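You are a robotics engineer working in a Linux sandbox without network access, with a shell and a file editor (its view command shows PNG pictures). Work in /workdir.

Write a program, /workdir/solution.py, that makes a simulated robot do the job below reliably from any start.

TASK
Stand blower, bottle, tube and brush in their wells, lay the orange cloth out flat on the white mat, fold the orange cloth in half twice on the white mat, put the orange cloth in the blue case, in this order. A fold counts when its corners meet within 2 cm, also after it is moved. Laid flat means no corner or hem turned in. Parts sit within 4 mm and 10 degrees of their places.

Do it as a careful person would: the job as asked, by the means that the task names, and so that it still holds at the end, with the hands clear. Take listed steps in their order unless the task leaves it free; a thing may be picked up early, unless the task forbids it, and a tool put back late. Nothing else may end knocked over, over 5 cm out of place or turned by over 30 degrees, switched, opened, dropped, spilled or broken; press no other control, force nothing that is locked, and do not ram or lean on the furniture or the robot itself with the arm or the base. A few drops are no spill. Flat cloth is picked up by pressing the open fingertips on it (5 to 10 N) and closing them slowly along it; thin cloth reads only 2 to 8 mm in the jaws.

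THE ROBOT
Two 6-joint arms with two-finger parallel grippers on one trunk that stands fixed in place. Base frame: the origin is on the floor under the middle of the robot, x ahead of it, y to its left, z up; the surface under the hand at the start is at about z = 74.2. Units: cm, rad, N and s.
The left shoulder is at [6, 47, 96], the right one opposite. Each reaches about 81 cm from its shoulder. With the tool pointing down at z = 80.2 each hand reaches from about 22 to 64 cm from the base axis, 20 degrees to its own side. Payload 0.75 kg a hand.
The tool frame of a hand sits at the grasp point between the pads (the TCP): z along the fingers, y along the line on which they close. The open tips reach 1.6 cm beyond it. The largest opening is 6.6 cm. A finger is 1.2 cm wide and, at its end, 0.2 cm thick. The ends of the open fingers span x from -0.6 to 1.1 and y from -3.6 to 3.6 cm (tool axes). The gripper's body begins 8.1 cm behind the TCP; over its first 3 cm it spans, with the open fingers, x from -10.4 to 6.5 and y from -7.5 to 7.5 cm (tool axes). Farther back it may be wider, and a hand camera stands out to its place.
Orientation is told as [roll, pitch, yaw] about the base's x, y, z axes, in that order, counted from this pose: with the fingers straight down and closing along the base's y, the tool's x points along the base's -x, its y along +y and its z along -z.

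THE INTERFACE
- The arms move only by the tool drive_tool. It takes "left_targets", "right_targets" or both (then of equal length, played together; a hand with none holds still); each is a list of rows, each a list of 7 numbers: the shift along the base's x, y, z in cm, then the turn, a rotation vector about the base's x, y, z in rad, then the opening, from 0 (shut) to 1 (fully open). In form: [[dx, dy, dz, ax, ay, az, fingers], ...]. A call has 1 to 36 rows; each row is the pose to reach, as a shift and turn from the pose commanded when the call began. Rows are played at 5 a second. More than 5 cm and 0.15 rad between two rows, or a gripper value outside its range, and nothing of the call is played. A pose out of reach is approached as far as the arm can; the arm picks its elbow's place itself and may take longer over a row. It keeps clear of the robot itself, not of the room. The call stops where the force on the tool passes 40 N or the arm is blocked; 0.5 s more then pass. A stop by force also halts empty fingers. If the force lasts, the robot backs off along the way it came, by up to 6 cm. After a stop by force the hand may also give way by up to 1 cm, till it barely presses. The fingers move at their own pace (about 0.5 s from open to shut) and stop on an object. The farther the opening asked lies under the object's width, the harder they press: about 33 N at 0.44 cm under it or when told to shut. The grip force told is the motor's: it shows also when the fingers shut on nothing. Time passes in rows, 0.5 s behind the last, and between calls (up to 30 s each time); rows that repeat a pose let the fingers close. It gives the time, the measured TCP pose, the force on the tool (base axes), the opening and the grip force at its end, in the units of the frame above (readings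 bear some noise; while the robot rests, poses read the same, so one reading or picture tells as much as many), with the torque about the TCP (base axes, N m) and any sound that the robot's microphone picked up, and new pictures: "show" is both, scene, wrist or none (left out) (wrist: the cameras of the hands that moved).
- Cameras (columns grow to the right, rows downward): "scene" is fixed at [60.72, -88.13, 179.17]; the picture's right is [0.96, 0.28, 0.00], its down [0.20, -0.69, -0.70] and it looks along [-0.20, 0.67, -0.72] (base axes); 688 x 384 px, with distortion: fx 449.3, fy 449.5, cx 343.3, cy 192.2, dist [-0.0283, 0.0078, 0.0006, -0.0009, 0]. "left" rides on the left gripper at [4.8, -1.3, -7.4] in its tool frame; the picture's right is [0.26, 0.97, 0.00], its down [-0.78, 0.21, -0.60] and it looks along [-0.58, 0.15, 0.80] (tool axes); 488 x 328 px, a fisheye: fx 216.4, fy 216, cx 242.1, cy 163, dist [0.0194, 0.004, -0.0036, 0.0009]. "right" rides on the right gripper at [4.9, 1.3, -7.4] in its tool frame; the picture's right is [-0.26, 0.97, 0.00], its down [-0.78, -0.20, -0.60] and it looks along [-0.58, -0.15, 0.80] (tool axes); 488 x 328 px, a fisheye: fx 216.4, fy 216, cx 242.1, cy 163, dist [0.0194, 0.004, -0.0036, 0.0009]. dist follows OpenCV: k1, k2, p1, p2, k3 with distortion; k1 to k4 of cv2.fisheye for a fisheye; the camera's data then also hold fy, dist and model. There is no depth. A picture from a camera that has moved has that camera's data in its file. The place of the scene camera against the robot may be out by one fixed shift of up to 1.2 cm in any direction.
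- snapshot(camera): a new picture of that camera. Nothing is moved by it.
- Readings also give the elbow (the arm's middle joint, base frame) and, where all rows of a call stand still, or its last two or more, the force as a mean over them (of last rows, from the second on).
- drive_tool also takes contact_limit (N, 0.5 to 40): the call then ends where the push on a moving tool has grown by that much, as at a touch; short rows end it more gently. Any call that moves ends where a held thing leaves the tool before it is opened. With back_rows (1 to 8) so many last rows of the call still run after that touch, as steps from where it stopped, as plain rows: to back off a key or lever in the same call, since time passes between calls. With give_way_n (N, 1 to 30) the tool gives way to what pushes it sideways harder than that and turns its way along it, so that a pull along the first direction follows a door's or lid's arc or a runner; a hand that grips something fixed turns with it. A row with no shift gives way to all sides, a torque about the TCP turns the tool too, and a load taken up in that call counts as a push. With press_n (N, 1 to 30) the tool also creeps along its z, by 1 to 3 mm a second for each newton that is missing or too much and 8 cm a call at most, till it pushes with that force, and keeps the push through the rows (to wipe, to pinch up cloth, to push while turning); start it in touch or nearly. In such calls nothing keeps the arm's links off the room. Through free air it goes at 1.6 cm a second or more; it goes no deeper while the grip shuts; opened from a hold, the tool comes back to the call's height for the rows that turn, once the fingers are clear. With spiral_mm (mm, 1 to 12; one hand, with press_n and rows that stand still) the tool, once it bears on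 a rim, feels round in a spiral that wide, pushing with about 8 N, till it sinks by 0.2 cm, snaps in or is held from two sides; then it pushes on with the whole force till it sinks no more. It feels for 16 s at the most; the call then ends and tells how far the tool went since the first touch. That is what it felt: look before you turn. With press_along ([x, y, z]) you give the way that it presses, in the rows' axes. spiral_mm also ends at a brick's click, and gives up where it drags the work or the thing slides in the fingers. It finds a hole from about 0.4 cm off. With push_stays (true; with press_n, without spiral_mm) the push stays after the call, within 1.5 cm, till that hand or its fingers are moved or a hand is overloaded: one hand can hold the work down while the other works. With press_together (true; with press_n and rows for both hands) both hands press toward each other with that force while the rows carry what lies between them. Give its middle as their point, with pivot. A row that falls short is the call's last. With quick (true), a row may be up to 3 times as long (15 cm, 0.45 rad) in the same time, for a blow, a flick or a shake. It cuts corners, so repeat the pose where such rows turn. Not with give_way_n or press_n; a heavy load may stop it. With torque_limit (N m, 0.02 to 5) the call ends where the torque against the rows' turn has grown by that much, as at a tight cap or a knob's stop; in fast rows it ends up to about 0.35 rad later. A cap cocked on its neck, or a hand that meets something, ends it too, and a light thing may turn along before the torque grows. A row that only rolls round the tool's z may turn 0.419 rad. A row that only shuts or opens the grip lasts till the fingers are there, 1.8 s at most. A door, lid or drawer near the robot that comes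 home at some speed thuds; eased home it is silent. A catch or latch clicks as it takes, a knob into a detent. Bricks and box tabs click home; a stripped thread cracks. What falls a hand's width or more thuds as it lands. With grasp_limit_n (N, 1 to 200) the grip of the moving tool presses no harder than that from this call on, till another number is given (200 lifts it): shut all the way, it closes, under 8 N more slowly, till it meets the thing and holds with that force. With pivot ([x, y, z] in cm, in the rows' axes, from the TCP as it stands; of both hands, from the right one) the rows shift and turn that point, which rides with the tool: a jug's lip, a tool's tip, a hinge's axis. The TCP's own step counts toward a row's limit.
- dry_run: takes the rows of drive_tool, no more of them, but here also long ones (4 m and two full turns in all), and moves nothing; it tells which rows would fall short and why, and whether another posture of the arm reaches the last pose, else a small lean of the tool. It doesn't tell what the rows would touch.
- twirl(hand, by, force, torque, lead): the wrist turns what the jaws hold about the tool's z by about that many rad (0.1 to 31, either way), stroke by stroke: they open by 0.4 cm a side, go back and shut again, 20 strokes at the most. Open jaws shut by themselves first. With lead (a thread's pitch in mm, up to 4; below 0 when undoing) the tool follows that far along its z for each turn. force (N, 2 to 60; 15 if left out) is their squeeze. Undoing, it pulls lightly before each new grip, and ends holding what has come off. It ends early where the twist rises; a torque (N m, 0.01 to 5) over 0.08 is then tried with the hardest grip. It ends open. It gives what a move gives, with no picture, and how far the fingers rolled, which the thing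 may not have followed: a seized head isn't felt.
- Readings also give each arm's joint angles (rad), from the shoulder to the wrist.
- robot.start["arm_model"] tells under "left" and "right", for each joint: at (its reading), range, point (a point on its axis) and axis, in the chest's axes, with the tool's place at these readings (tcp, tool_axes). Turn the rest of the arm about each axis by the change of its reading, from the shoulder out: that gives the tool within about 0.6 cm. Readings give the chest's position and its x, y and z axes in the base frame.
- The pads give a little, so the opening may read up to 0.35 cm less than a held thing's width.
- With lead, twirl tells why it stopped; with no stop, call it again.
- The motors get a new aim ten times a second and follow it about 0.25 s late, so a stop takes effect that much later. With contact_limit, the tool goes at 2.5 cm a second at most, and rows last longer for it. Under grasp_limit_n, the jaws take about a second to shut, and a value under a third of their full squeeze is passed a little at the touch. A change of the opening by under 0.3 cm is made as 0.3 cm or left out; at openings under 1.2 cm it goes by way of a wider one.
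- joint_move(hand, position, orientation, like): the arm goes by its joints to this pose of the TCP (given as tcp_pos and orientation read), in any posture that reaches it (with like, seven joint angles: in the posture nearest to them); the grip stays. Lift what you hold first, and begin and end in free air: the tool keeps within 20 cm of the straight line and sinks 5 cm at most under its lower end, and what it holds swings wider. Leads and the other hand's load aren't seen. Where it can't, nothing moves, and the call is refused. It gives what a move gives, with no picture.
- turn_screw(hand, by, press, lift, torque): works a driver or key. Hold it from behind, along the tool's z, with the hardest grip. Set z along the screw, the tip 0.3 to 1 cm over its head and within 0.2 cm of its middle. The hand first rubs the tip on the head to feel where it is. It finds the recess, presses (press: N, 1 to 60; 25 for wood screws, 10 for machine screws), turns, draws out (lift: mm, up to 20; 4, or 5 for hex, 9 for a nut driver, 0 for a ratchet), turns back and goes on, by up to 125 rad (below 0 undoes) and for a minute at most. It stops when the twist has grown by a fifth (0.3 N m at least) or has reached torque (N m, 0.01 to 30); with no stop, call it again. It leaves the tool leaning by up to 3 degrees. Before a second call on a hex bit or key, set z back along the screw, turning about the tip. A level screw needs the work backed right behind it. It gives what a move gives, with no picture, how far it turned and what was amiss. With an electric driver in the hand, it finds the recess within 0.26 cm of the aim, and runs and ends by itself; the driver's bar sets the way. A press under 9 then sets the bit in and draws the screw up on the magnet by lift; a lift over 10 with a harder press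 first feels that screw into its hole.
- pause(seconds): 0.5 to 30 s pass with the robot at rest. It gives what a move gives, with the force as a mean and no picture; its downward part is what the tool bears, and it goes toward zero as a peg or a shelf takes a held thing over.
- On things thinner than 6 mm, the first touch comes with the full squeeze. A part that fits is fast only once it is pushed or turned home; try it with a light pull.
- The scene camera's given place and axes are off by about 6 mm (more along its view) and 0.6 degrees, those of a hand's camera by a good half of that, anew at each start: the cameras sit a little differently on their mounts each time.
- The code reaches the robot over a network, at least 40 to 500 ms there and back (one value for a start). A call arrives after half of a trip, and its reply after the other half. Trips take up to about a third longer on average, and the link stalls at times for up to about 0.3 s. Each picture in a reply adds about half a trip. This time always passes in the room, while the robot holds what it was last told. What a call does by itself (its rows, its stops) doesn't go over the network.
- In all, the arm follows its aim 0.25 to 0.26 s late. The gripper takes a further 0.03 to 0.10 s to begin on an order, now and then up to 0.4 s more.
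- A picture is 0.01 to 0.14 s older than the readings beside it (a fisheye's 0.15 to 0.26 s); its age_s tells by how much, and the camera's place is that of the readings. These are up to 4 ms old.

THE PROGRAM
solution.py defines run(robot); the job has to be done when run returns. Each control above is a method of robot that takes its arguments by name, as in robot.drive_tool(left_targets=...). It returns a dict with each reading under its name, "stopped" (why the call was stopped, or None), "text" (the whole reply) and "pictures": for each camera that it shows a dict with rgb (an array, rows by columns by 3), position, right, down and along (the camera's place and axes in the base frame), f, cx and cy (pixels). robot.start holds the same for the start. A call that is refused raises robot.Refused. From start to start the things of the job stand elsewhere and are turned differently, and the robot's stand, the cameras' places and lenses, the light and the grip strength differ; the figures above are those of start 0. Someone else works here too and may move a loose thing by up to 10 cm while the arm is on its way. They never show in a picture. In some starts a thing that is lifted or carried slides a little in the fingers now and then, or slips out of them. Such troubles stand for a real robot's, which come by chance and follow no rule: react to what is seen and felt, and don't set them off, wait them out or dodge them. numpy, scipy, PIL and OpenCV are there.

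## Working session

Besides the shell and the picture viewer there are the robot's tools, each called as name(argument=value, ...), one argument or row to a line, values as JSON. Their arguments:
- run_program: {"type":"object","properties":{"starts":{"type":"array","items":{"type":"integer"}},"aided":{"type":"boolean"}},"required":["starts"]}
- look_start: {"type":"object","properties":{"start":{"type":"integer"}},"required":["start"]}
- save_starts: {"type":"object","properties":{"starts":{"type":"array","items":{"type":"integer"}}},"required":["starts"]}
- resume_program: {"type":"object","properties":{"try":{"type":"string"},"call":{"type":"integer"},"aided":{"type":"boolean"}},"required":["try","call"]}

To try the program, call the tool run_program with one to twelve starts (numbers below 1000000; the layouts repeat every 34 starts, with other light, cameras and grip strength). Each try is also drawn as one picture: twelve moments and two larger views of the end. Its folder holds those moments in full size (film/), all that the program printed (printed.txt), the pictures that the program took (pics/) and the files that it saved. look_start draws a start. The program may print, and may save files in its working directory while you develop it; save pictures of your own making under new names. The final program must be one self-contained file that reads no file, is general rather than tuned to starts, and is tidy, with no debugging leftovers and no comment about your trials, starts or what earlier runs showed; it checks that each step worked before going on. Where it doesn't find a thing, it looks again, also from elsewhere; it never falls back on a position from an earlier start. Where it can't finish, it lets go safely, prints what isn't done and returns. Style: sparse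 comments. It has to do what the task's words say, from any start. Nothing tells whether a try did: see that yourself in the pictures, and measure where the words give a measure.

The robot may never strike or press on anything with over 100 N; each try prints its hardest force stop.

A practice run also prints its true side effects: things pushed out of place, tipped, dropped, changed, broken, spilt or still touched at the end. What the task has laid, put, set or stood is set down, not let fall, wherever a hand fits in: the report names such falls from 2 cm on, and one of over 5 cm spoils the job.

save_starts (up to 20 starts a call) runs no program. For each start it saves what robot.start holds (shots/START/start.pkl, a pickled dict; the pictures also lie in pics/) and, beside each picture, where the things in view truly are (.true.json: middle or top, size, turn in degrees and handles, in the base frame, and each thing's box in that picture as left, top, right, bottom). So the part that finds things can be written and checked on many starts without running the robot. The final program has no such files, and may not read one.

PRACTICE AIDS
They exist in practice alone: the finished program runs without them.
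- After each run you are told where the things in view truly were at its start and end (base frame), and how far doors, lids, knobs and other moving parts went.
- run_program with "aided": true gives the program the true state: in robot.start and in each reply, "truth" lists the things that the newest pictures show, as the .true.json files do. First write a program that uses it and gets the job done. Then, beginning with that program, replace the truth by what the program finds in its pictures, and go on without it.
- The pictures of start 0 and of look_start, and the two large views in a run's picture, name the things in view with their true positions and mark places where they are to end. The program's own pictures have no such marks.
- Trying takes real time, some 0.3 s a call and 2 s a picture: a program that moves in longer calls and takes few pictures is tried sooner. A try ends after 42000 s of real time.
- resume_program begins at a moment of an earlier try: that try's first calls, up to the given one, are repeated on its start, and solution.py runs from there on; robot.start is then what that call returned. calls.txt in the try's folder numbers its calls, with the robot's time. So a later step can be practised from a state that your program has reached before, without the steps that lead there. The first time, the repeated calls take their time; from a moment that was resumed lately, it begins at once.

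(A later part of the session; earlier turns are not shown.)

View /workdir/v/a.png

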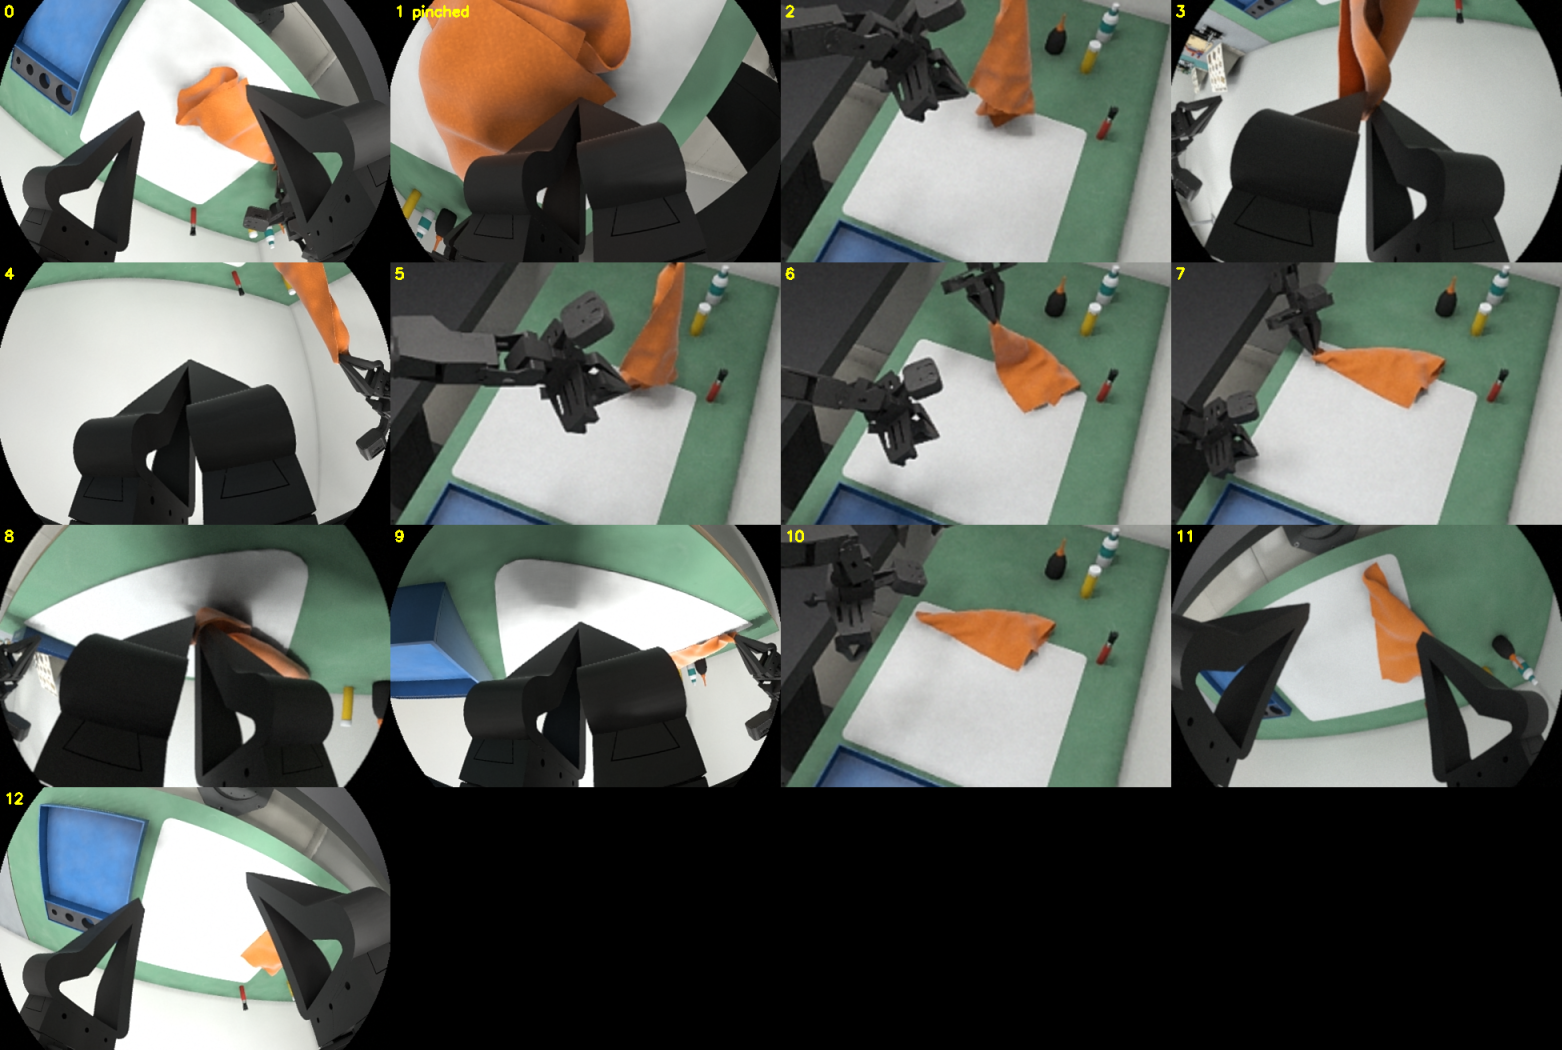

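```bash
cd /workdir && ls && cat build.sh show.sh && cat src/a_core.py
```

```text
build.sh
cal1.pkl
cal1.py
cal13.pkl
cal2.py
cam0.py
dev.py
e1.py
e2.py
e3.py
kin0.py
lib.py
pics
runs
shots
show.sh
solution.py
src
start0
t.py
v
#!/bin/bash
# usage: build.sh [experiment.py]
cd /workdir
if [ -n "$1" ]; then cat src/[a-y]_*.py dev.py "$1" > solution.py; else cat src/[a-z]_*.py > solution.py; fi
cat src/[a-y]_*.py dev.py > lib.py
python3 -c "import ast;ast.parse(open('solution.py').read())"
cd /workdir; d=$(ls -d runs/* | tail -1); echo $d; cat $d/log.txt; cp $d/sheet.png v/a.png; tail -1 $d/calls.txt
"""Packs a cleaning kit: four items into their wells, then a cloth, spread and folded twice, into the case."""
import copy

import cv2
import numpy as np
from scipy import ndimage, optimize
from scipy.spatial.transform import Rotation

TABLE_Z, MAT_Z = 74.0, 74.2
MAT_HALF = 19.5
UP = np.array([0.0, 0.0, 1.0])
TOOL_DOWN = np.diag([-1.0, 1.0, -1.0])
JOINTS = [0, 1, 3, 4, 5, 6]
FULL_OPEN = 6.6
TIP = np.array([0.26, 0.0, 1.6])


class Trouble(Exception):
    """A step that cannot be done."""


class OutOfReach(Trouble):
    pass


# ---------------------------------------------------------------- geometry

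def rot(vector):
    return cv2.Rodrigues(np.asarray(vector, float))[0]


def rotvec(matrix):
    return Rotation.from_matrix(matrix).as_rotvec()


def orthonormal(matrix):
    u, _, v = np.linalg.svd(np.asarray(matrix, float))
    return u @ v


def norm(v):
    return np.linalg.norm(v, axis=-1)


def unit(v):
    v = np.asarray(v, float)
    return v / (norm(v)[..., None] + 1e-12)


def at_height(xy, z):
    xy = np.asarray(xy, float)
    return np.concatenate([xy[..., :2], np.broadcast_to(z, xy.shape[:-1])[..., None]], -1)


def heading(angle):
    return np.array([np.cos(angle), np.sin(angle), 0.0])


def bearing(v):
    return np.arctan2(v[1], v[0])


def wrap(angle, period=2 * np.pi):
    return (angle + period / 2) % period - period / 2


def attitude(yaw, tilt=0.0, roll=0.0):
    """Fingers down, swung by tilt towards the bearing yaw, then rolled about their own axis."""
    return rot(UP * yaw) @ rot([0, -tilt, 0]) @ rot(UP * roll) @ TOOL_DOWN


def sample(image, uv):
    uv = np.asarray(uv, np.float32)
    flat = uv.reshape(-1, 1, 2) if uv.ndim != 3 else uv
    out = cv2.remap(image, flat, None, cv2.INTER_LINEAR, borderValue=(np.nan,) * 4)
    return out.reshape(uv.shape[:-1] + image.shape[2:])


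def peak(profile, score=None):
    """Sub-sample place and height of each row's maximum."""
    score = np.nan_to_num(profile if score is None else score)
    rows = np.arange(len(profile))
    j = np.clip(score.argmax(1), 1, profile.shape[1] - 2)
    a, b, c = (np.nan_to_num(profile[rows, j + k]) for k in (-1, 0, 1))
    shift = np.clip(0.5 * (a - c) / np.minimum(a - 2 * b + c, -1e-6), -1, 1)
    return j + shift, np.where((b >= a) & (b >= c), score[rows, j], 0)


# ---------------------------------------------------------------- cameras

class View:
    """A picture with the pose of its camera."""

    def __init__(self, picture):
        self.rgb = picture["rgb"]
        self.p = np.array(picture["position"], float)
        self.R = orthonormal(np.array([picture["right"], picture["down"], picture["along"]]).T)
        self.f = np.array([picture["f"], picture.get("fy", picture["f"])])
        self.c = np.array([picture["cx"], picture["cy"]])
        self.dist = np.r_[picture.get("dist", []), np.zeros(5)]
        self.fisheye = picture.get("model") == "fisheye"
        self.white = np.ones(3)

    def placed(self, p, R):
        view = copy.copy(self)
        view.p, view.R = p, R
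        return view

    def project(self, points):
        X = (np.asarray(points, float) - self.p) @ self.R
        k = self.dist
        if self.fisheye:
            r = np.hypot(X[..., 0], X[..., 1]) + 1e-9
            t = np.minimum(np.arctan2(r, X[..., 2]), 1.6)
            bent = t * (1 + t**2 * (k[0] + t**2 * (k[1] + t**2 * (k[2] + t**2 * k[3]))))
            return X[..., :2] * (bent / r)[..., None] * self.f + self.c
        depth = np.maximum(X[..., 2], 1.0)
        x, y = np.clip(X[..., 0] / depth, -2, 2), np.clip(X[..., 1] / depth, -2, 2)
        r2 = x * x + y * y
        s = 1 + r2 * (k[0] + r2 * (k[1] + r2 * k[4]))
        return np.stack([x * s + 2 * k[2] * x * y + k[3] * (r2 + 2 * x * x),
                         y * s + k[2] * (r2 + 2 * y * y) + 2 * k[3] * x * y], -1) * self.f + self.c

    def rays(self, uv):
        m = (np.asarray(uv, float) - self.c) / self.f
        k = self.dist
        if self.fisheye:
            t = r = norm(m) + 1e-9
            for _ in range(5):
                t = r / (1 + t**2 * (k[0] + t**2 * (k[1] + t**2 * (k[2] + t**2 * k[3]))))
            return np.concatenate([m * (np.sin(t) / r)[..., None], np.cos(t)[..., None]], -1) @ self.R.T
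        x, y = m[..., 0], m[..., 1]
        for _ in range(5):
            r2 = x * x + y * y
            s = 1 + r2 * (k[0] + r2 * (k[1] + r2 * k[4]))
            x, y = ((m[..., 0] - 2 * k[2] * x * y - k[3] * (r2 + 2 * x * x)) / s,
                    (m[..., 1] - k[2] * (r2 + 2 * y * y) - 2 * k[3] * x * y) / s)
        return unit(np.stack([x, y, np.ones_like(x)], -1)) @ self.R.T

    def on_plane(self, uv, z):
        ray = self.rays(uv)
        return self.p + ray * ((z - self.p[2]) / np.minimum(ray[..., 2], -1e-3))[..., None]

    def colours(self, blur=0.7):
        return cv2.GaussianBlur(self.rgb.astype(np.float32), (0, 0), blur) / self.white.astype(np.float32)

    def across(self, points, tangents, reach):
        """Pixel strips that cross an outline from its left to its right."""
        uv = self.project(points)
        t = unit(self.project(points + 0.02 * unit(tangents)) - uv)
        normal = np.c_[-t[:, 1], t[:, 0]]
        steps = np.arange(-reach, reach + 0.1, 0.5)
        return uv, normal, steps, uv[:, None] + normal[:, None] * steps[None, :, None]


def greenness(rgb):
    return (rgb[..., 1] - rgb[..., 0]) / (rgb.sum(-1) + 20)


class Grid:
    """A top view of a level plane; rows run along x and columns along y."""

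    def __init__(self, centre, half, step):
        half = np.broadcast_to(half, 2)
        self.step = step
        self.origin = np.asarray(centre[:2], float) - half
        self.shape = tuple(int(round(2 * h / step)) + 1 for h in half)
        self.xy = self.origin + step * np.stack(np.indices(self.shape), -1)

    def draw(self, view, image, z):
        return sample(image, view.project(at_height(self.xy, z)))

    def cell(self, xy):
        return (np.asarray(xy)[..., :2] - self.origin) / self.step


# ---------------------------------------------------------------- the mat as a landmark

class Mat:
    def __init__(self, centre, yaw):
        self.centre, self.yaw = at_height(centre, MAT_Z), yaw
        self.R = rot(UP * yaw)
        along = np.arange(-17, 17.1)
        sides = [heading(yaw + k * np.pi / 2) for k in range(4)]
        self.edge = np.vstack([self.centre + MAT_HALF * n + np.outer(along, np.cross(n, UP)) for n in sides])
        self.tangent = np.repeat([np.cross(n, UP) for n in sides], len(along), 0)

    def point(self, x, y, z=0.0):
        return self.centre + self.R @ np.array([x, y, z], float)

    def local(self, points):
        return (at_height(points, MAT_Z) - self.centre) @ self.R[:, :2]

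    @classmethod
    def find(cls, views):
        """The best match of a white square in a green surround, or None."""
        grid = Grid((48, 0), (50, 60), 0.5)
        evidence = np.zeros((2,) + grid.shape, np.float32)
        for view in views:
            top = np.nan_to_num(grid.draw(view, view.colours(), MAT_Z))
            green = (greenness(top) > 0.075) & (top[..., 1] > top[..., 2])
            white = ~green & (top.min(-1) > 0.7 * top.max(-1)) & (top.min(-1) > 0.62 * np.percentile(top.min(-1), 95))
            evidence += np.array([white, green]) * (1.0 if view.fisheye else 2.0)
        offsets = Grid((0, 0), 30, 0.5).xy
        best = (0.0, None, None)
        for yaw in np.radians(np.arange(-44, 46, 2)):
            reach = np.abs(offsets @ rot(UP * yaw)[:2, :2]).max(-1)
            inner = ((reach > MAT_HALF - 4) & (reach < MAT_HALF)).astype(np.float32)
            outer = ((reach > MAT_HALF) & (reach < MAT_HALF + 3)).astype(np.float32)
            sums = [cv2.filter2D(evidence[0] - evidence[1], -1, k / k.sum(), borderType=cv2.BORDER_CONSTANT)
                    for k in (inner, -outer)]
            score = np.minimum(sums[0], -sums[1]) + 0.5 * (sums[0] - sums[1])
            i = np.unravel_index(score.argmax(), score.shape)
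            if score[i] > best[0]:
                best = (score[i], grid.xy[i], yaw)
        return cls(best[1], best[2]) if best[0] > 0.5 else None

    def edges_in(self, view, reach):
        """Edge points of the mat, the pixels where they show, and the edge normals there."""
        uv, normal, steps, strips = view.across(self.edge, self.tangent, reach + 4)
        rgb = sample(view.colours(), strips)
        red, green = rgb[..., 0], greenness(rgb)
        fits = ((green[:, :-12] - green[:, 12:] > 0.05) & (green[:, :-12] > 0.07) & (np.abs(green[:, 12:]) < 0.07)
                & (red[:, 12:] > 1.5 * red[:, :-12]) & (red[:, :-12] > 15) & (rgb[:, :-12, 1] > rgb[:, :-12, 2]))
        rise = red[:, 8:-4] - red[:, 4:-8]
        j, height = peak(rise, np.where(fits, rise, 0))
        found = height > 8
        return self.edge[found], (uv + normal * (steps[6] + 0.5 * j)[:, None])[found], normal[found]

    def white_in(self, view):
        inside = self.centre + 0.85 * (self.edge - self.centre)
        rgb = sample(view.rgb.astype(np.float32), view.project(inside))
        rgb = rgb[(rgb.min(-1) > 70) & (rgb.min(-1) > 0.7 * rgb.max(-1)) & (rgb.max(-1) < 250)]
        return rgb / rgb.mean(-1, keepdims=True)


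def finger_outline():
    """Points and tangents on the outline of the open fingertips, in tool axes."""
    runs = (([-0.22, 3.33, 1.59], [0.74, 3.33, 1.59], np.linspace(0.25, 0.75, 6), -1),
            ([-0.22, 3.33, 1.59], [-0.574, 3.425, 0.59], np.linspace(0.3, 3, 10), 1),
            ([0.74, 3.586, 1.59], [0.947, 4.005, 0.59], np.linspace(0.3, 2.5, 10), -1))
    points, tangents = [], []
    for side in (-1, 1):
        for a, b, steps, sense in runs:
            a, b = np.multiply(a, [1, side, 1]), np.multiply(b, [1, side, 1])
            points += [a + (b - a) * t for t in steps]
            tangents += [(b - a) * sense * side] * len(steps)
    return np.array(points), np.array(tangents)


# ---------------------------------------------------------------- one arm

class Arm:
    """Kinematics, calibration and motion of one arm. Poses are true TCP poses unless named nominal."""

    # joint zeros, base shift, base tilt, link lengths, camera shift, camera turn, tool shift
    PRIOR = np.r_[0.04, 0.015, 0.015, [0.04] * 3, 2.0, 2.0, 0.6, [0.01] * 2, [0.2] * 2, [0.5] * 3, [0.006] * 3, [0.05] * 3]
    FRICTION = np.array([2.5, 17.5, 8.0, 2.0, 4.5, 3.0]) / 1000

    def __init__(self, rig, name):
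        self.rig, self.name = rig, name
        self.side = 1 if name == "left" else -1
        start = rig.reading
        model = start["arm_model"][name]
        chest, axes = np.array(start["chest position"]), orthonormal(np.array(start["chest axes"]).T)
        self.q0 = np.array(model["at"])[JOINTS]
        self.limits = np.array(model["range"])[JOINTS]
        self.points = chest + np.array(model["point"])[JOINTS] @ axes.T
        self.axes = unit(np.array(model["axis"])[JOINTS]) @ axes.T
        self.p0, self.R0 = chest + axes @ model["tcp"], axes @ orthonormal(np.array(model["tool_axes"]).T)
        self.shoulder = self.points[1]
        self.errors = np.zeros(len(self.PRIOR))
        self.play = np.zeros(6)
        self.grip = 1.0
        self.white = np.ones(3)
        self.mount = None
        self.sightings = []
        self.finger_edges = None

    # -- model

    @property
    def q(self):
        return np.array(self.rig.reading[self.name + "_joint angles"])[JOINTS]

    @property
    def opening(self):
        return self.rig.reading[self.name + "_opening"]

    @property
    def pose(self):
        return self.forward(self.q)[:2]

    @property
    def tip(self):
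        p, R = self.pose
        return p + R @ TIP

    def forward(self, q, errors=None):
        """TCP, tool axes, and the points and axes of the joints."""
        e = self.errors if errors is None else errors
        R = rot([e[9], e[10], 0])
        t = self.shoulder - R @ self.shoulder + e[6:9]
        points, axes = np.empty((6, 3)), np.empty((6, 3))
        for i in range(6):
            if i in (2, 3):
                t = t + R @ unit(self.points[i] - self.points[i - 1]) * e[9 + i]
            points[i], axes[i] = R @ self.points[i] + t, R @ self.axes[i]
            R = R @ rot(self.axes[i] * (q[i] + e[i] - self.q0[i]))
            t = points[i] - R @ self.points[i]
        return R @ (self.p0 + self.R0 @ e[19:22]) + t, R @ self.R0, points, axes

    def nominal(self, q):
        return self.forward(q, np.zeros_like(self.errors))[:2]

    def inverse(self, p, R, q=None):
        """Joint readings for a pose, well inside the joints' ranges, or None."""
        if q is None:
            yaw = bearing(p - 20 * R[:, 2] - self.shoulder)
            roll = rotvec(attitude(yaw).T @ R)[2]
            q = np.array([-self.side * yaw, 0.3, 1.3, 0, 1.2, roll * np.sign(self.axes[5] @ self.R0[:, 2])])
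        low, high = self.limits[:, 0] + 0.08, self.limits[:, 1] - 0.08
        low[2] = 0.45
        for _ in range(25):
            now, turn, points, axes = self.forward(q)
            miss = np.r_[p - now, 20 * rotvec(R @ turn.T)]
            if np.abs(miss).max() < 0.005:
                return q
            J = np.vstack([np.cross(axes, now - points).T, 20 * axes.T])
            step = np.linalg.solve(J.T @ J + 0.05 * np.eye(6), J.T @ miss)
            q = np.clip(q + step * min(1, 0.5 / np.abs(step).max()), low, high)
        return None

    def camera(self, p, R, errors=None):
        e = self.errors if errors is None else errors
        return p + R @ (self.mount[0] + e[13:16]), R @ rot(e[16:19]) @ self.mount[1]

    def view(self, reading):
        view = View(reading["pictures"][self.name])
        view.q = np.array(reading[self.name + "_joint angles"])[JOINTS]
        view.opening = reading[self.name + "_opening"]
        view.white = self.white
        p, R = self.nominal(view.q)
        if self.mount is None:
            self.mount = R.T @ (view.p - p), R.T @ view.R
        # the camera's given place is finer than the joint readings
        _, _, points, axes = self.forward(view.q, np.zeros_like(self.errors))
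        J = np.vstack([np.cross(axes, view.p - points).T, 20 * axes.T])
        miss = np.r_[view.p - p - R @ self.mount[0], 20 * rotvec(view.R @ (R @ self.mount[1]).T)]
        view.q = view.q + np.linalg.solve(J.T @ J + 25 * np.eye(6), J.T @ miss)
        return self.corrected(view)

    def corrected(self, view, errors=None):
        tool = self.forward(view.q, errors)[:2]
        view = view.placed(*self.camera(*tool, errors))
        view.tool = tool
        return view

    # -- calibration

    def fit(self, scale):
        def misses(e):
            parts = [e / self.PRIOR * scale]
            for view, (points, pixels, normal) in self.sightings:
                parts.append(0.5 * ((self.corrected(view, e).project(points) - pixels) * normal).sum(1))
            if self.finger_edges:
                view, points, pixels, normal = self.finger_edges
                seen = view.placed(*self.camera(np.zeros(3), np.eye(3), e)).project(points)
                parts.append(0.7 * ((seen - pixels) * normal).sum(1))
            return np.concatenate(parts)

        for _ in range(3):
            r = misses(self.errors)
            J = np.array([misses(self.errors + d) - r for d in np.diag(self.PRIOR * 0.01)]).T / 0.01
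            weight = 1 / (1 + (r / scale) ** 2)
            weight[:len(self.PRIOR)] = 1
            self.errors = self.errors - self.PRIOR * np.linalg.solve(J.T * weight @ J, J.T * weight @ r)
        return np.median(np.abs(r[len(self.PRIOR):])) * 2

    def calibrate(self, views, mat):
        """Fits the arm's errors to the mat's edges and the outline of the fingers; gives the miss in pixels."""
        backdrop = np.percentile([view.rgb.mean(-1) for view in views], 80, axis=0).astype(np.float32)
        backdrop = cv2.GaussianBlur(backdrop, (0, 0), 0.7)
        outline, tangents = finger_outline()
        for reach in (45, 25, 12, 5, 3):
            self.sightings = [(view, mat.edges_in(self.corrected(view), reach)) for view in views]
            if reach < 30:
                in_hand = views[0].placed(*self.camera(np.zeros(3), np.eye(3)))
                uv, normal, steps, strips = in_hand.across(outline, tangents, reach + 1)
                grey = sample(backdrop, strips)
                j, height = peak(grey[:, 4:] - grey[:, :-4])
                found = height > 8
                pixels = uv + normal * (steps[2] + 0.5 * j)[:, None]
                self.finger_edges = views[0], outline[found], pixels[found], normal[found]
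            miss = self.fit(reach / 10)
        whites = np.vstack([mat.white_in(self.corrected(view)) for view in views])
        if len(whites) > 20:
            self.white = np.median(whites, 0)
        return miss if sum(len(s[1][0]) for s in self.sightings) > 150 else np.inf

    # -- motion

    def lead(self, q, play):
        """How far the joints must be told past q to get there against sag and friction."""
        _, _, points, _ = self.forward(q)
        arm = norm((0.45 * points[2] + 0.55 * points[5] - self.shoulder)[:2])
        return q + self.FRICTION * play - np.array([0, 0.0006 * arm, 0, 0, 0, 0])

    def rows(self, poses, grips, gain=1.0):
        """Rows of drive_tool that take the true tool through these poses."""
        q, play = self.q, self.play
        p0, R0 = self.nominal(self.lead(q, play))
        rows, last = [], np.zeros(6)
        for (p, R), grip in zip(poses, grips):
            ahead = self.inverse(p, R, q)
            if ahead is None:
                raise OutOfReach(f"the {self.name} hand cannot reach {np.round(p)}")
            play = np.clip(play + (ahead - q) / np.maximum(0.15 * self.FRICTION, 0.001), -1, 1)
            q = ahead
            p, R = self.nominal(self.lead(q, self.play + gain * (play - self.play)))
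            step = np.r_[p - p0, rotvec(R @ R0.T)] - last
            last = last + step / max(1, norm(step[:3]) / 4.9, norm(step[3:]) / 0.145)
            rows.append([*map(float, last), float(grip)])
        return rows, self.play + gain * (play - self.play)


class Rig:
    """The robot: both arms, their cameras and the scene camera."""

    def __init__(self, robot):
        self.robot = robot
        self.reading = robot.start
        self.left, self.right = Arm(self, "left"), Arm(self, "right")
        self.arms = self.left, self.right
        self.scene_pose = None
        self.scene_white = np.ones(3)

    def call(self, tool, **arguments):
        try:
            reply = getattr(self.robot, tool)(**arguments)
        except self.robot.Refused as refusal:
            raise Trouble(f"{tool} was refused: {refusal}") from refusal
        self.reading = {**self.reading, **reply}
        return reply

    def look(self, arm):
        return arm.view({**self.reading, **self.call("snapshot", camera=arm.name)})

    def scene(self, reply=None):
        view = View((reply or self.call("snapshot", camera="scene"))["pictures"]["scene"])
        view.white = self.scene_white
        return view.placed(*self.scene_pose) if self.scene_pose else view

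    def follow(self, paths, grips=None, rest=1, gain=1.0, **options):
        """Plays equally long lists of poses, one for each arm; gives the reason for a stop, if any."""
        grips = grips or {}
        paths = {arm: list(path) + [path[-1]] * rest for arm, path in paths.items()}
        count = len(next(iter(paths.values())))
        openings = {arm: np.r_[np.linspace(arm.grip, grips.get(arm, arm.grip), count - rest + 1)[1:],
                               [grips.get(arm, arm.grip)] * rest] for arm in paths}
        for arm, path in paths.items():
            if count > 36:
                arm.rows(path, openings[arm])
        for part in np.array_split(np.arange(count), -(-count // 36)):
            plans = {arm: arm.rows([path[i] for i in part], openings[arm][part], gain) for arm, path in paths.items()}
            reply = self.call("drive_tool", **{arm.name + "_targets": plan[0] for arm, plan in plans.items()}, **options)
            for arm, (_, play) in plans.items():
                arm.play, arm.grip = play, openings[arm][part[-1]]
            if reply["stopped"]:
                return reply["stopped"]
        return None

    def move(self, routes, grips=None, step=2.5, rest=1, **options):
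        """Moves each arm along straight lines through its list of poses, all in step."""
        routes = {arm: [arm.pose] + list(route) for arm, route in routes.items()}
        paths = {arm: [] for arm in routes}
        for leg in range(len(next(iter(routes.values()))) - 1):
            legs = {arm: (route[leg], route[leg + 1]) for arm, route in routes.items()}
            count = max(max(norm(b[0] - a[0]) / step, norm(rotvec(b[1] @ a[1].T)) / min(0.09, 0.06 * step))
                        for a, b in legs.values())
            for arm, (a, b) in legs.items():
                turn = rotvec(b[1] @ a[1].T)
                paths[arm] += [(a[0] + s * (b[0] - a[0]), rot(s * turn) @ a[1])
                               for s in np.linspace(0, 1, int(count) + 2)[1:]]
        return self.follow(paths, grips, rest, **options)

    def go(self, arm, *poses, grip=None, **options):
        return self.move({arm: poses}, None if grip is None else {arm: grip}, **options)

    def settle(self, goals, tolerance=0.12, tries=4):
        """Corrects what friction left of a move."""
        for _ in range(tries):
            off = {arm: [goal] for arm, goal in goals.items() if norm(goal[0] - arm.pose[0]) > tolerance}
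            if not off:
                return
            before = {arm: arm.q for arm in off}
            self.follow(off, gain=0.85)
            for arm, q in before.items():
                arm.play = np.where(np.abs(arm.q - q) > 0.0015, np.sign(arm.q - q), 0.9 * arm.play)

    def fingers(self, grips, rows=2, **options):
        """Sets the openings and leaves the arms as they are."""
        targets = {arm.name + "_targets": [[0.0] * 6 + [float(g)] for g in np.r_[np.linspace(arm.grip, grip, rows + 1)[1:], grip]]
                   for arm, grip in grips.items()}
        for arm, grip in grips.items():
            arm.grip = grip
        return self.call("drive_tool", **targets, **options)
```

```bash
cd /workdir && cat src/b_survey.py && cat dev.py
```

```text
# ---------------------------------------------------------------- getting to know the workplace

class Cell(Rig):
    """The robot in its workplace, with everything measured against the mat."""

    def __init__(self, robot):
        super().__init__(robot)
        self.mat = None

    def home(self, arm):
        p = arm.shoulder + np.array([25.0, -9.0 * arm.side, 6.0])
        return p, attitude(bearing(p - arm.shoulder))

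    def park(self, *arms):
        routes = {}
        for arm in arms:
            p, R = arm.pose
            routes[arm] = [(at_height(p, max(p[2], 92.0)), R), self.home(arm)]
        self.move(routes, step=3.5)

    def radial(self, arm, p, tilt=0.0, roll=0.0):
        return np.asarray(p, float), attitude(bearing(p - arm.shoulder), tilt, roll)

    def find_mat(self):
        start = self.robot.start
        views = [self.scene(start)] + [arm.view(start) for arm in self.arms]
        for lean in (0.0, 0.3, None):
            self.mat = Mat.find(views)
            if self.mat:
                return
            if lean is None:
                raise Trouble("the white mat is not to be seen")
            for arm in self.arms:
                self.go(arm, (self.home(arm)[0] + 6 * UP, attitude(-arm.side * (0.9 - 2 * lean), lean)))
                views.append(self.look(arm))
            views.append(self.scene())

    def calibration_views(self, arm, plan):
        views = []
        for reach, turn, z, tilt, roll in plan:
            yaw = bearing(self.mat.centre - arm.shoulder) + arm.side * turn
            pose = at_height(arm.shoulder + reach * heading(yaw), z), attitude(yaw, tilt, arm.side * roll)
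            try:
                self.go(arm, pose, step=3.5, rest=2)
            except OutOfReach:
                continue
            views.append(self.look(arm))
        return views

    def calibrate(self):
        self.find_mat()
        plans = ([(32, 0.0, 101, 0.05, 0.0), (40, 0.45, 101, -0.25, -1.1), (50, 0.35, 99, 0.0, -1.0), (50, 0.0, 100, -0.3, 0.0),
                  (47, -0.2, 96, 0.0, 0.9), (40, -0.15, 94, 0.4, 0.6), (46, 0.0, 108, 0.35, -0.4)],
                 [(36, 0.2, 104, 0.0, -0.4), (52, 0.1, 97, -0.2, -0.5), (44, -0.1, 99, 0.1, 0.5), (36, -0.1, 96, 0.2, 0.2)])
        self.park(*self.arms)
        for arm in self.arms:
            views = []
            for plan in plans:
                views += self.calibration_views(arm, plan)
                if views and arm.calibrate(views, self.mat) < 0.45:
                    break
            else:
                raise Trouble(f"the {arm.name} camera does not make out the mat")
            if arm is self.left:
                self.mat = Mat(self.mat.centre[:2] - arm.errors[6:8], self.mat.yaw)
                arm.errors[6:8] = 0
                arm.calibrate(views, self.mat)
            self.park(arm)
        self.calibrate_scene()

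    def calibrate_scene(self):
        given = self.scene()
        prior = np.r_[[1.5] * 3, [0.015] * 3]
        x = np.zeros(6)

        def moved(x):
            return given.placed(given.p + x[:3], rot(x[3:]) @ given.R)

        for reach in (14, 6, 3):
            points, pixels, normal = self.mat.edges_in(moved(x), reach)
            x = optimize.least_squares(
                lambda x: np.r_[((moved(x).project(points) - pixels) * normal).sum(1), 0.5 * x / prior],
                x, x_scale=prior, loss="soft_l1", f_scale=reach / 8).x
        view = moved(x)
        self.scene_pose = view.p, view.R
        whites = self.mat.white_in(view)
        if len(whites) > 20:
            self.scene_white = np.median(whites, 0)


import pickle, time, os, glob
np.set_printoptions(suppress=True, linewidth=200, precision=2)
def state_of(c):
    d={k:v for k,v in c.__dict__.items() if k not in ('robot','left','right','arms','reading')}
    a=[{k:v for k,v in arm.__dict__.items() if k not in ('rig','sightings','finger_edges')} for arm in c.arms]
    return d,a,{k:v for k,v in c.reading.items() if k!='pictures'}
class U(pickle.Unpickler):
    def find_class(self,m,n):
        return globals()[n] if n in globals() and isinstance(globals()[n],type) else super().find_class(m,n)
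def plain(o):
    if isinstance(o,dict): return {k:plain(v) for k,v in o.items()}
    if isinstance(o,(list,tuple)): return type(o)(plain(v) for v in o)
    if type(o).__module__==__name__: return {'__cls':type(o).__name__,**plain(o.__dict__)}
    return o
def unplain(o):
    if isinstance(o,dict):
        d={k:unplain(v) for k,v in o.items()}
        if '__cls' in d:
            x=object.__new__(globals()[d.pop('__cls')]); x.__dict__.update(d); return x
        return d
    if isinstance(o,(list,tuple)): return type(o)(unplain(v) for v in o)
    return o
def dump(o,name): pickle.dump(plain(o),open(name+'.pkl','wb'))
def load(name): return unplain(pickle.load(open(name if name.endswith('.pkl') else name+'.pkl','rb')))
def checkpoint(c,name):
    dump(state_of(c),name); print('CHECKPOINT',name,'t',c.reading['t'],flush=True)
def restore(cls,robot,name):
    d,a,rd=load(name)
    c=object.__new__(cls); c.__dict__.update(d); c.robot=robot
    c.reading={**rd,**(robot.start if robot else {})}
    c.arms=[]
    for x in a:
        arm=object.__new__(Arm); arm.__dict__.update(x); arm.rig=c; arm.sightings=[]; arm.finger_edges=None; c.arms.append(arm)
    c.arms=tuple(c.arms); c.left,c.right=c.arms
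    return c
def truth(c,name):
    return next((t for t in c.reading.get('truth',[]) if name in t['name']),None)
def sheet(ims,name,cols=3,scale=1):
    ims=[np.nan_to_num(i).clip(0,255).astype(np.uint8) for i in ims]
    ims=[cv2.cvtColor(i,8) if i.ndim==2 else i for i in ims]
    H=max(i.shape[0] for i in ims); W=max(i.shape[1] for i in ims)
    ims=[cv2.copyMakeBorder(i,0,H-i.shape[0],0,W-i.shape[1],0) for i in ims]
    while len(ims)%cols: ims.append(ims[0]*0)
    im=np.vstack([np.hstack(ims[i:i+cols]) for i in range(0,len(ims),cols)])
    if scale!=1: im=cv2.resize(im,None,fx=scale,fy=scale,interpolation=cv2.INTER_AREA if scale<1 else cv2.INTER_CUBIC)
    cv2.imwrite(name,im[:,:,::-1])
def log(*a):
    print(*a,file=open('log.txt','a'),flush=True)
def ct(c):
    t=truth(c,'cloth')
    return t and f"own {t['own_corners']} open {t['lies_open']} top {t['top_z']}"
class Exp:
    def __init__(s,robot,name):
        s.c=c=restore(Cell,robot,name); s.ims=[]; s.t=time.time()
        for a in c.arms: a.grip=1.0 if a.opening>6.3 else 0.0 if a.opening<1 else a.opening/6.6
    def snap(s,*a,tag=''):
        c=s.c
        for x in a:
            v=c.scene() if x is None else c.look(x); im=v.rgb
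            if x is None:
                u=v.project(c.mat.point(0,0,12)).astype(int); x0=int(np.clip(u[0]-122,0,688-244)); y0=int(np.clip(u[1]-82,0,384-164))
                im=cv2.resize(im[y0:y0+164,x0:x0+244],None,fx=2,fy=2,interpolation=cv2.INTER_CUBIC)
            im=im.copy(); cv2.putText(im,f'{len(s.ims)} {tag}',(5,20),0,.6,(255,255,0),2); s.ims.append(im)
        log(len(s.ims)-1,tag,c.reading['t'],round(time.time()-s.t),ct(c),c.left.opening,c.right.opening)
        sheet(s.ims,'sheet.png',4,.8)
        return v
    def own(s): return np.array(truth(s.c,'cloth')['own_corners'])
def pinch(c,goals,width=4.0,force=4,z=MAT_Z):
    def at(a,h):
        p,R=goals[a]; return at_height(p,z+h)-R@TIP,R
    c.move({a:[at(a,6)] for a in goals},{a:width/6.6 for a in goals})
    c.move({a:[at(a,1.0)] for a in goals},step=1.5); c.settle({a:at(a,1.0) for a in goals},.2,1)
    for a in goals:
        r=c.call('drive_tool',**{a.name+'_targets':[[0]*6+[a.grip]]*5},press_n=force,press_along=[0,0,-1])
        log('  pressed',a.tip,r[a.name+'_contact_force'],r['stopped'],r['t'])
        r=c.call('drive_tool',**{a.name+'_targets':[[0]*6+[float(g)] for g in np.r_[np.linspace(a.grip,0,7)[1:],0]]},press_n=force,press_along=[0,0,-1])
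        a.grip=0; a.play[1:3]=1
        log('  closed',a.tip,r[a.name+'_contact_force'],r['stopped'],a.opening,r['t'])
```

```bash
cd /workdir && cat e3.py; cat shots/13/pics/*scene*.true.json | head -c 3500; ls shots/13 shots/13/pics; ls runs
```

```text
def run(robot):
    e=Exp(robot,'/workdir/cal13'); c=e.c; L,R=c.arms; M=c.mat
    e.snap(R); o=e.own(); cen=np.array(truth(c,'cloth')['centre'])
    k=o[1]; out=unit((k-cen)*[1,1,0])
    yaw=bearing(out)+np.pi/2; yaw=wrap(yaw-.9,np.pi)+.9; log(yaw,out)
    pinch(c,{R:(k-1.2*out,attitude(yaw))},4.5); e.snap(R,tag='pinched')
    def both(x,z,half,tilt,yaw=.6):
        out={}
        for a in c.arms:
            A=attitude(-a.side*yaw,tilt); out[a]=(M.point(x,a.side*half,z)-A@TIP,A)
        return out
    def run2(*ws,**k): return c.move({a:[w[a] for w in ws] for a in c.arms},**k)
    c.move({R:[(R.pose[0]+8*UP,R.pose[1])],L:[(L.pose[0]+8*UP,L.pose[1])]})
    run2(both(-8,25,12,.5),both(0,35,13,.9)); e.snap(None,L,R)
    run2(both(8,34,14,1.1)); e.snap(None)
    log(c.reading['left_contact_force'],c.reading['right_contact_force'])
    run2(both(14,31,14,1.1),both(12,28,14,1.1),both(8,26,14,1.0),both(-2,16,14,.8)); e.snap(None)
    run2(both(-14,4,14,.7),both(-16,1.2,14,.7)); e.snap(None,L,R)
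    c.fingers({L:.5,R:.5},3)
    run2(both(-18,4,16,.6),both(-18,22,14,0),); c.fingers({L:1,R:1},1); e.snap(None,L,R)
{"time_s": 0.0, "things": [{"name": "black air blower", "centre": [54.8, 41.6, 79.4], "size": [4.5, 4.5, 10.8], "yaw": -17.0, "tilt": 0, "foot_top_z": [74.0, 84.8], "box": [430, 100, 444, 125]}, {"name": "white spray bottle", "centre": [64.8, 50.7, 79.1], "size": [3.5, 3.5, 10.2], "yaw": -159.0, "tilt": 0, "foot_top_z": [74.0, 84.2], "box": [462, 92, 477, 118]}, {"name": "yellow swab tube", "centre": [63.3, 37.9, 78.2], "size": [2.6, 2.6, 8.4], "yaw": -23.0, "tilt": 0, "foot_top_z": [74.0, 82.4], "box": [451, 116, 465, 138]}, {"name": "red keyboard brush", "centre": [70.7, 20.0, 78.6], "size": [1.7, 1.7, 9.2], "yaw": -93.0, "tilt": 0, "foot_top_z": [74.0, 83.2], "box": [462, 158, 476, 179]}, {"name": "orange cloth", "centre": [35.5, 33.6, 76.4], "corners": [[41.8, 43.3, 74.3], [38.2, 47.8, 74.1], [32.4, 28.4, 75.6], [39.5, 26.9, 74.1]], "top_z": 81.8, "own_corners": [[31.5, 32.4, 74.1], [39.5, 26.9, 74.1], [30.8, 36.2, 74.3], [38.2, 47.8, 74.1]], "lies_open": 0.23, "box": [368, 100, 406, 135]}, {"name": "white mat", "top": [48.5, 1.0, 74.2], "size": [39.0, 39.0], "yaw": -90.0}, {"name": "blue case", "top": [42.0, -32.5, 74.4], "size": [22.4, 22.4], "yaw": -90.0}, {"name": "blue case", "centre": [45.2, -32.5, 75.5], "size": [23.0, 29.5, 3.0], "yaw": -90.0, "tilt": 0, "foot_top_z": [74.0, 77.0], "box": [259, 227, 396, 352]}]}shots/13:
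pics
start.pkl

shots/13/pics:
000_left.json
000_left.png
000_left.true.json
000_right.json
000_right.png
000_right.true.json
000_scene.json
000_scene.png
000_scene.true.json
003_start0
004_start0
004_start11
004_start9
005_start0
005_start11
006_start13
007_start13
008_start13
009_start13
```

View /workdir/start0/pics/000_scene.png

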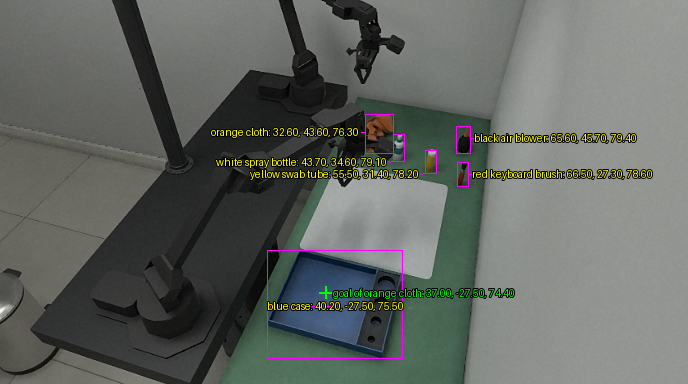

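```bash
cd /workdir && ls runs/009_start13 runs/009_start13/pics runs/007_start13/pics runs/008_start13/pics | head -80; cp runs/007_start13/sheet.png v/a.png; cat runs/007_start13/log.txt | cut -c1-250; cat e2.py
```

```text
runs/007_start13/pics:
060_left.json
060_left.png
061_left.json
061_left.png
069_left.json
069_left.png
071_left.json
071_left.png
074_scene.json
074_scene.png
075_left.json
075_left.png
077_right.json
077_right.png
080_right.json
080_right.png

runs/008_start13/pics:
085_scene.json
085_scene.png
087_scene.json
087_scene.png
088_left.json
088_left.png
090_right.json
090_right.png
092_right.json
092_right.png
096_scene.json
096_scene.png
098_scene.json
098_scene.png
102_right.json
102_right.png

runs/009_start13:
calls.txt
film
film.png
log.txt
pics
printed.txt
sheet.png
solution.py

runs/009_start13/pics:
105_right.json
105_right.png
106_right.json
106_right.png
113_right.json
113_right.png
117_scene.json
117_scene.png
118_left.json
118_left.png
119_right.json
119_right.png
121_scene.json
121_scene.png
123_scene.json
123_scene.png
125_scene.json
125_scene.png
126_left.json
126_left.png
127_right.json
127_right.png
131_scene.json
131_scene.png
132_left.json
132_left.png
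133_right.json
133_right.png
0  82.8 0 own [[41.5, 3.5, 74.6], [47.4, 7.4, 76.6], [43.3, 20.2, 74.3], [51.4, 2.6, 74.4]] open 0.28 top 80.2 6.57 6.59
  pressed [42.19  4.91 74.47] [-1.3, 1.1, 8.1] None 89.4
  closed [42.56  5.35 74.47] [3.1, -1.4, 7.4] None 0.15 91.8
1 pinched 91.8 15 own [[41.7, 5.7, 77.0], [47.7, 5.6, 76.6], [43.2, 20.2, 74.3], [51.2, 1.4, 74.3]] open 0.28 top 80.0 0.15 6.59
2  93.3 21 own [[39.9, 3.6, 83.3], [49.2, 3.9, 75.9], [41.8, 19.4, 74.3], [51.8, 0.9, 74.4]] open 0.29 top 83.3 0.15 6.59
4  97.8 32 own [[37.4, 1.9, 119.8], [34.6, -1.3, 95.3], [39.0, 3.4, 81.8], [36.4, -2.5, 91.9]] open 0.1 top 120.0 0.15 6.59
5  100.7 37 own [[37.4, 1.9, 119.8], [33.9, -1.1, 95.4], [42.3, 4.9, 82.1], [36.5, -4.4, 92.0]] open 0.12 top 120.1 0.15 6.59
6  103.2 42 own [[37.4, 1.9, 119.8], [33.9, -0.8, 95.4], [42.3, 4.6, 82.0], [36.3, -4.3, 92.0]] open 0.12 top 120.1 0.15 6.59
def run(robot):
    c=Cell(robot); t=time.time()
    cl=np.array(truth(c,'cloth')['centre'])
    c.calibrate(); L,R=c.arms
    log(len(L.finger_edges[1]),len(R.finger_edges[1]),L.errors[13:],R.errors[13:])
    checkpoint(c,'cal'); log('real',time.time()-t); t=time.time()
    ims=[]
    def snap(*a):
        for x in a:
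            v=c.scene() if x is None else c.look(x); ims.append(v.rgb)
        log(c.reading['t'],round(time.time()-t),ct(c),L.opening,R.opening)
    A=attitude(0,0,0)
    c.go(L,(at_height(cl,92),A)); snap(L)
    log(c.go(L,(at_height(cl,76.3),A),contact_limit=6),L.tip); snap(L)
    c.fingers({L:0},rows=5); snap(L)
    c.go(L,(at_height(cl,110),A)); snap(None)
    p=c.mat.point(-8,8,36)
    c.go(L,c.radial(L,p,.5)); 
    c.go(R,(c.mat.point(-12,-18,15),attitude(1.0,.6))); snap(None,R,L)
    c.park(R)
    c.go(L,c.radial(L,c.mat.point(-8,-2,18),.4),c.radial(L,c.mat.point(-2,16,4),.4)); snap(None)
    c.fingers({L:1}); c.go(L,(c.mat.point(-8,12,26),attitude(-.9,-.1))); snap(L)
    sheet(ims,'sheet.png',3,.8)
```

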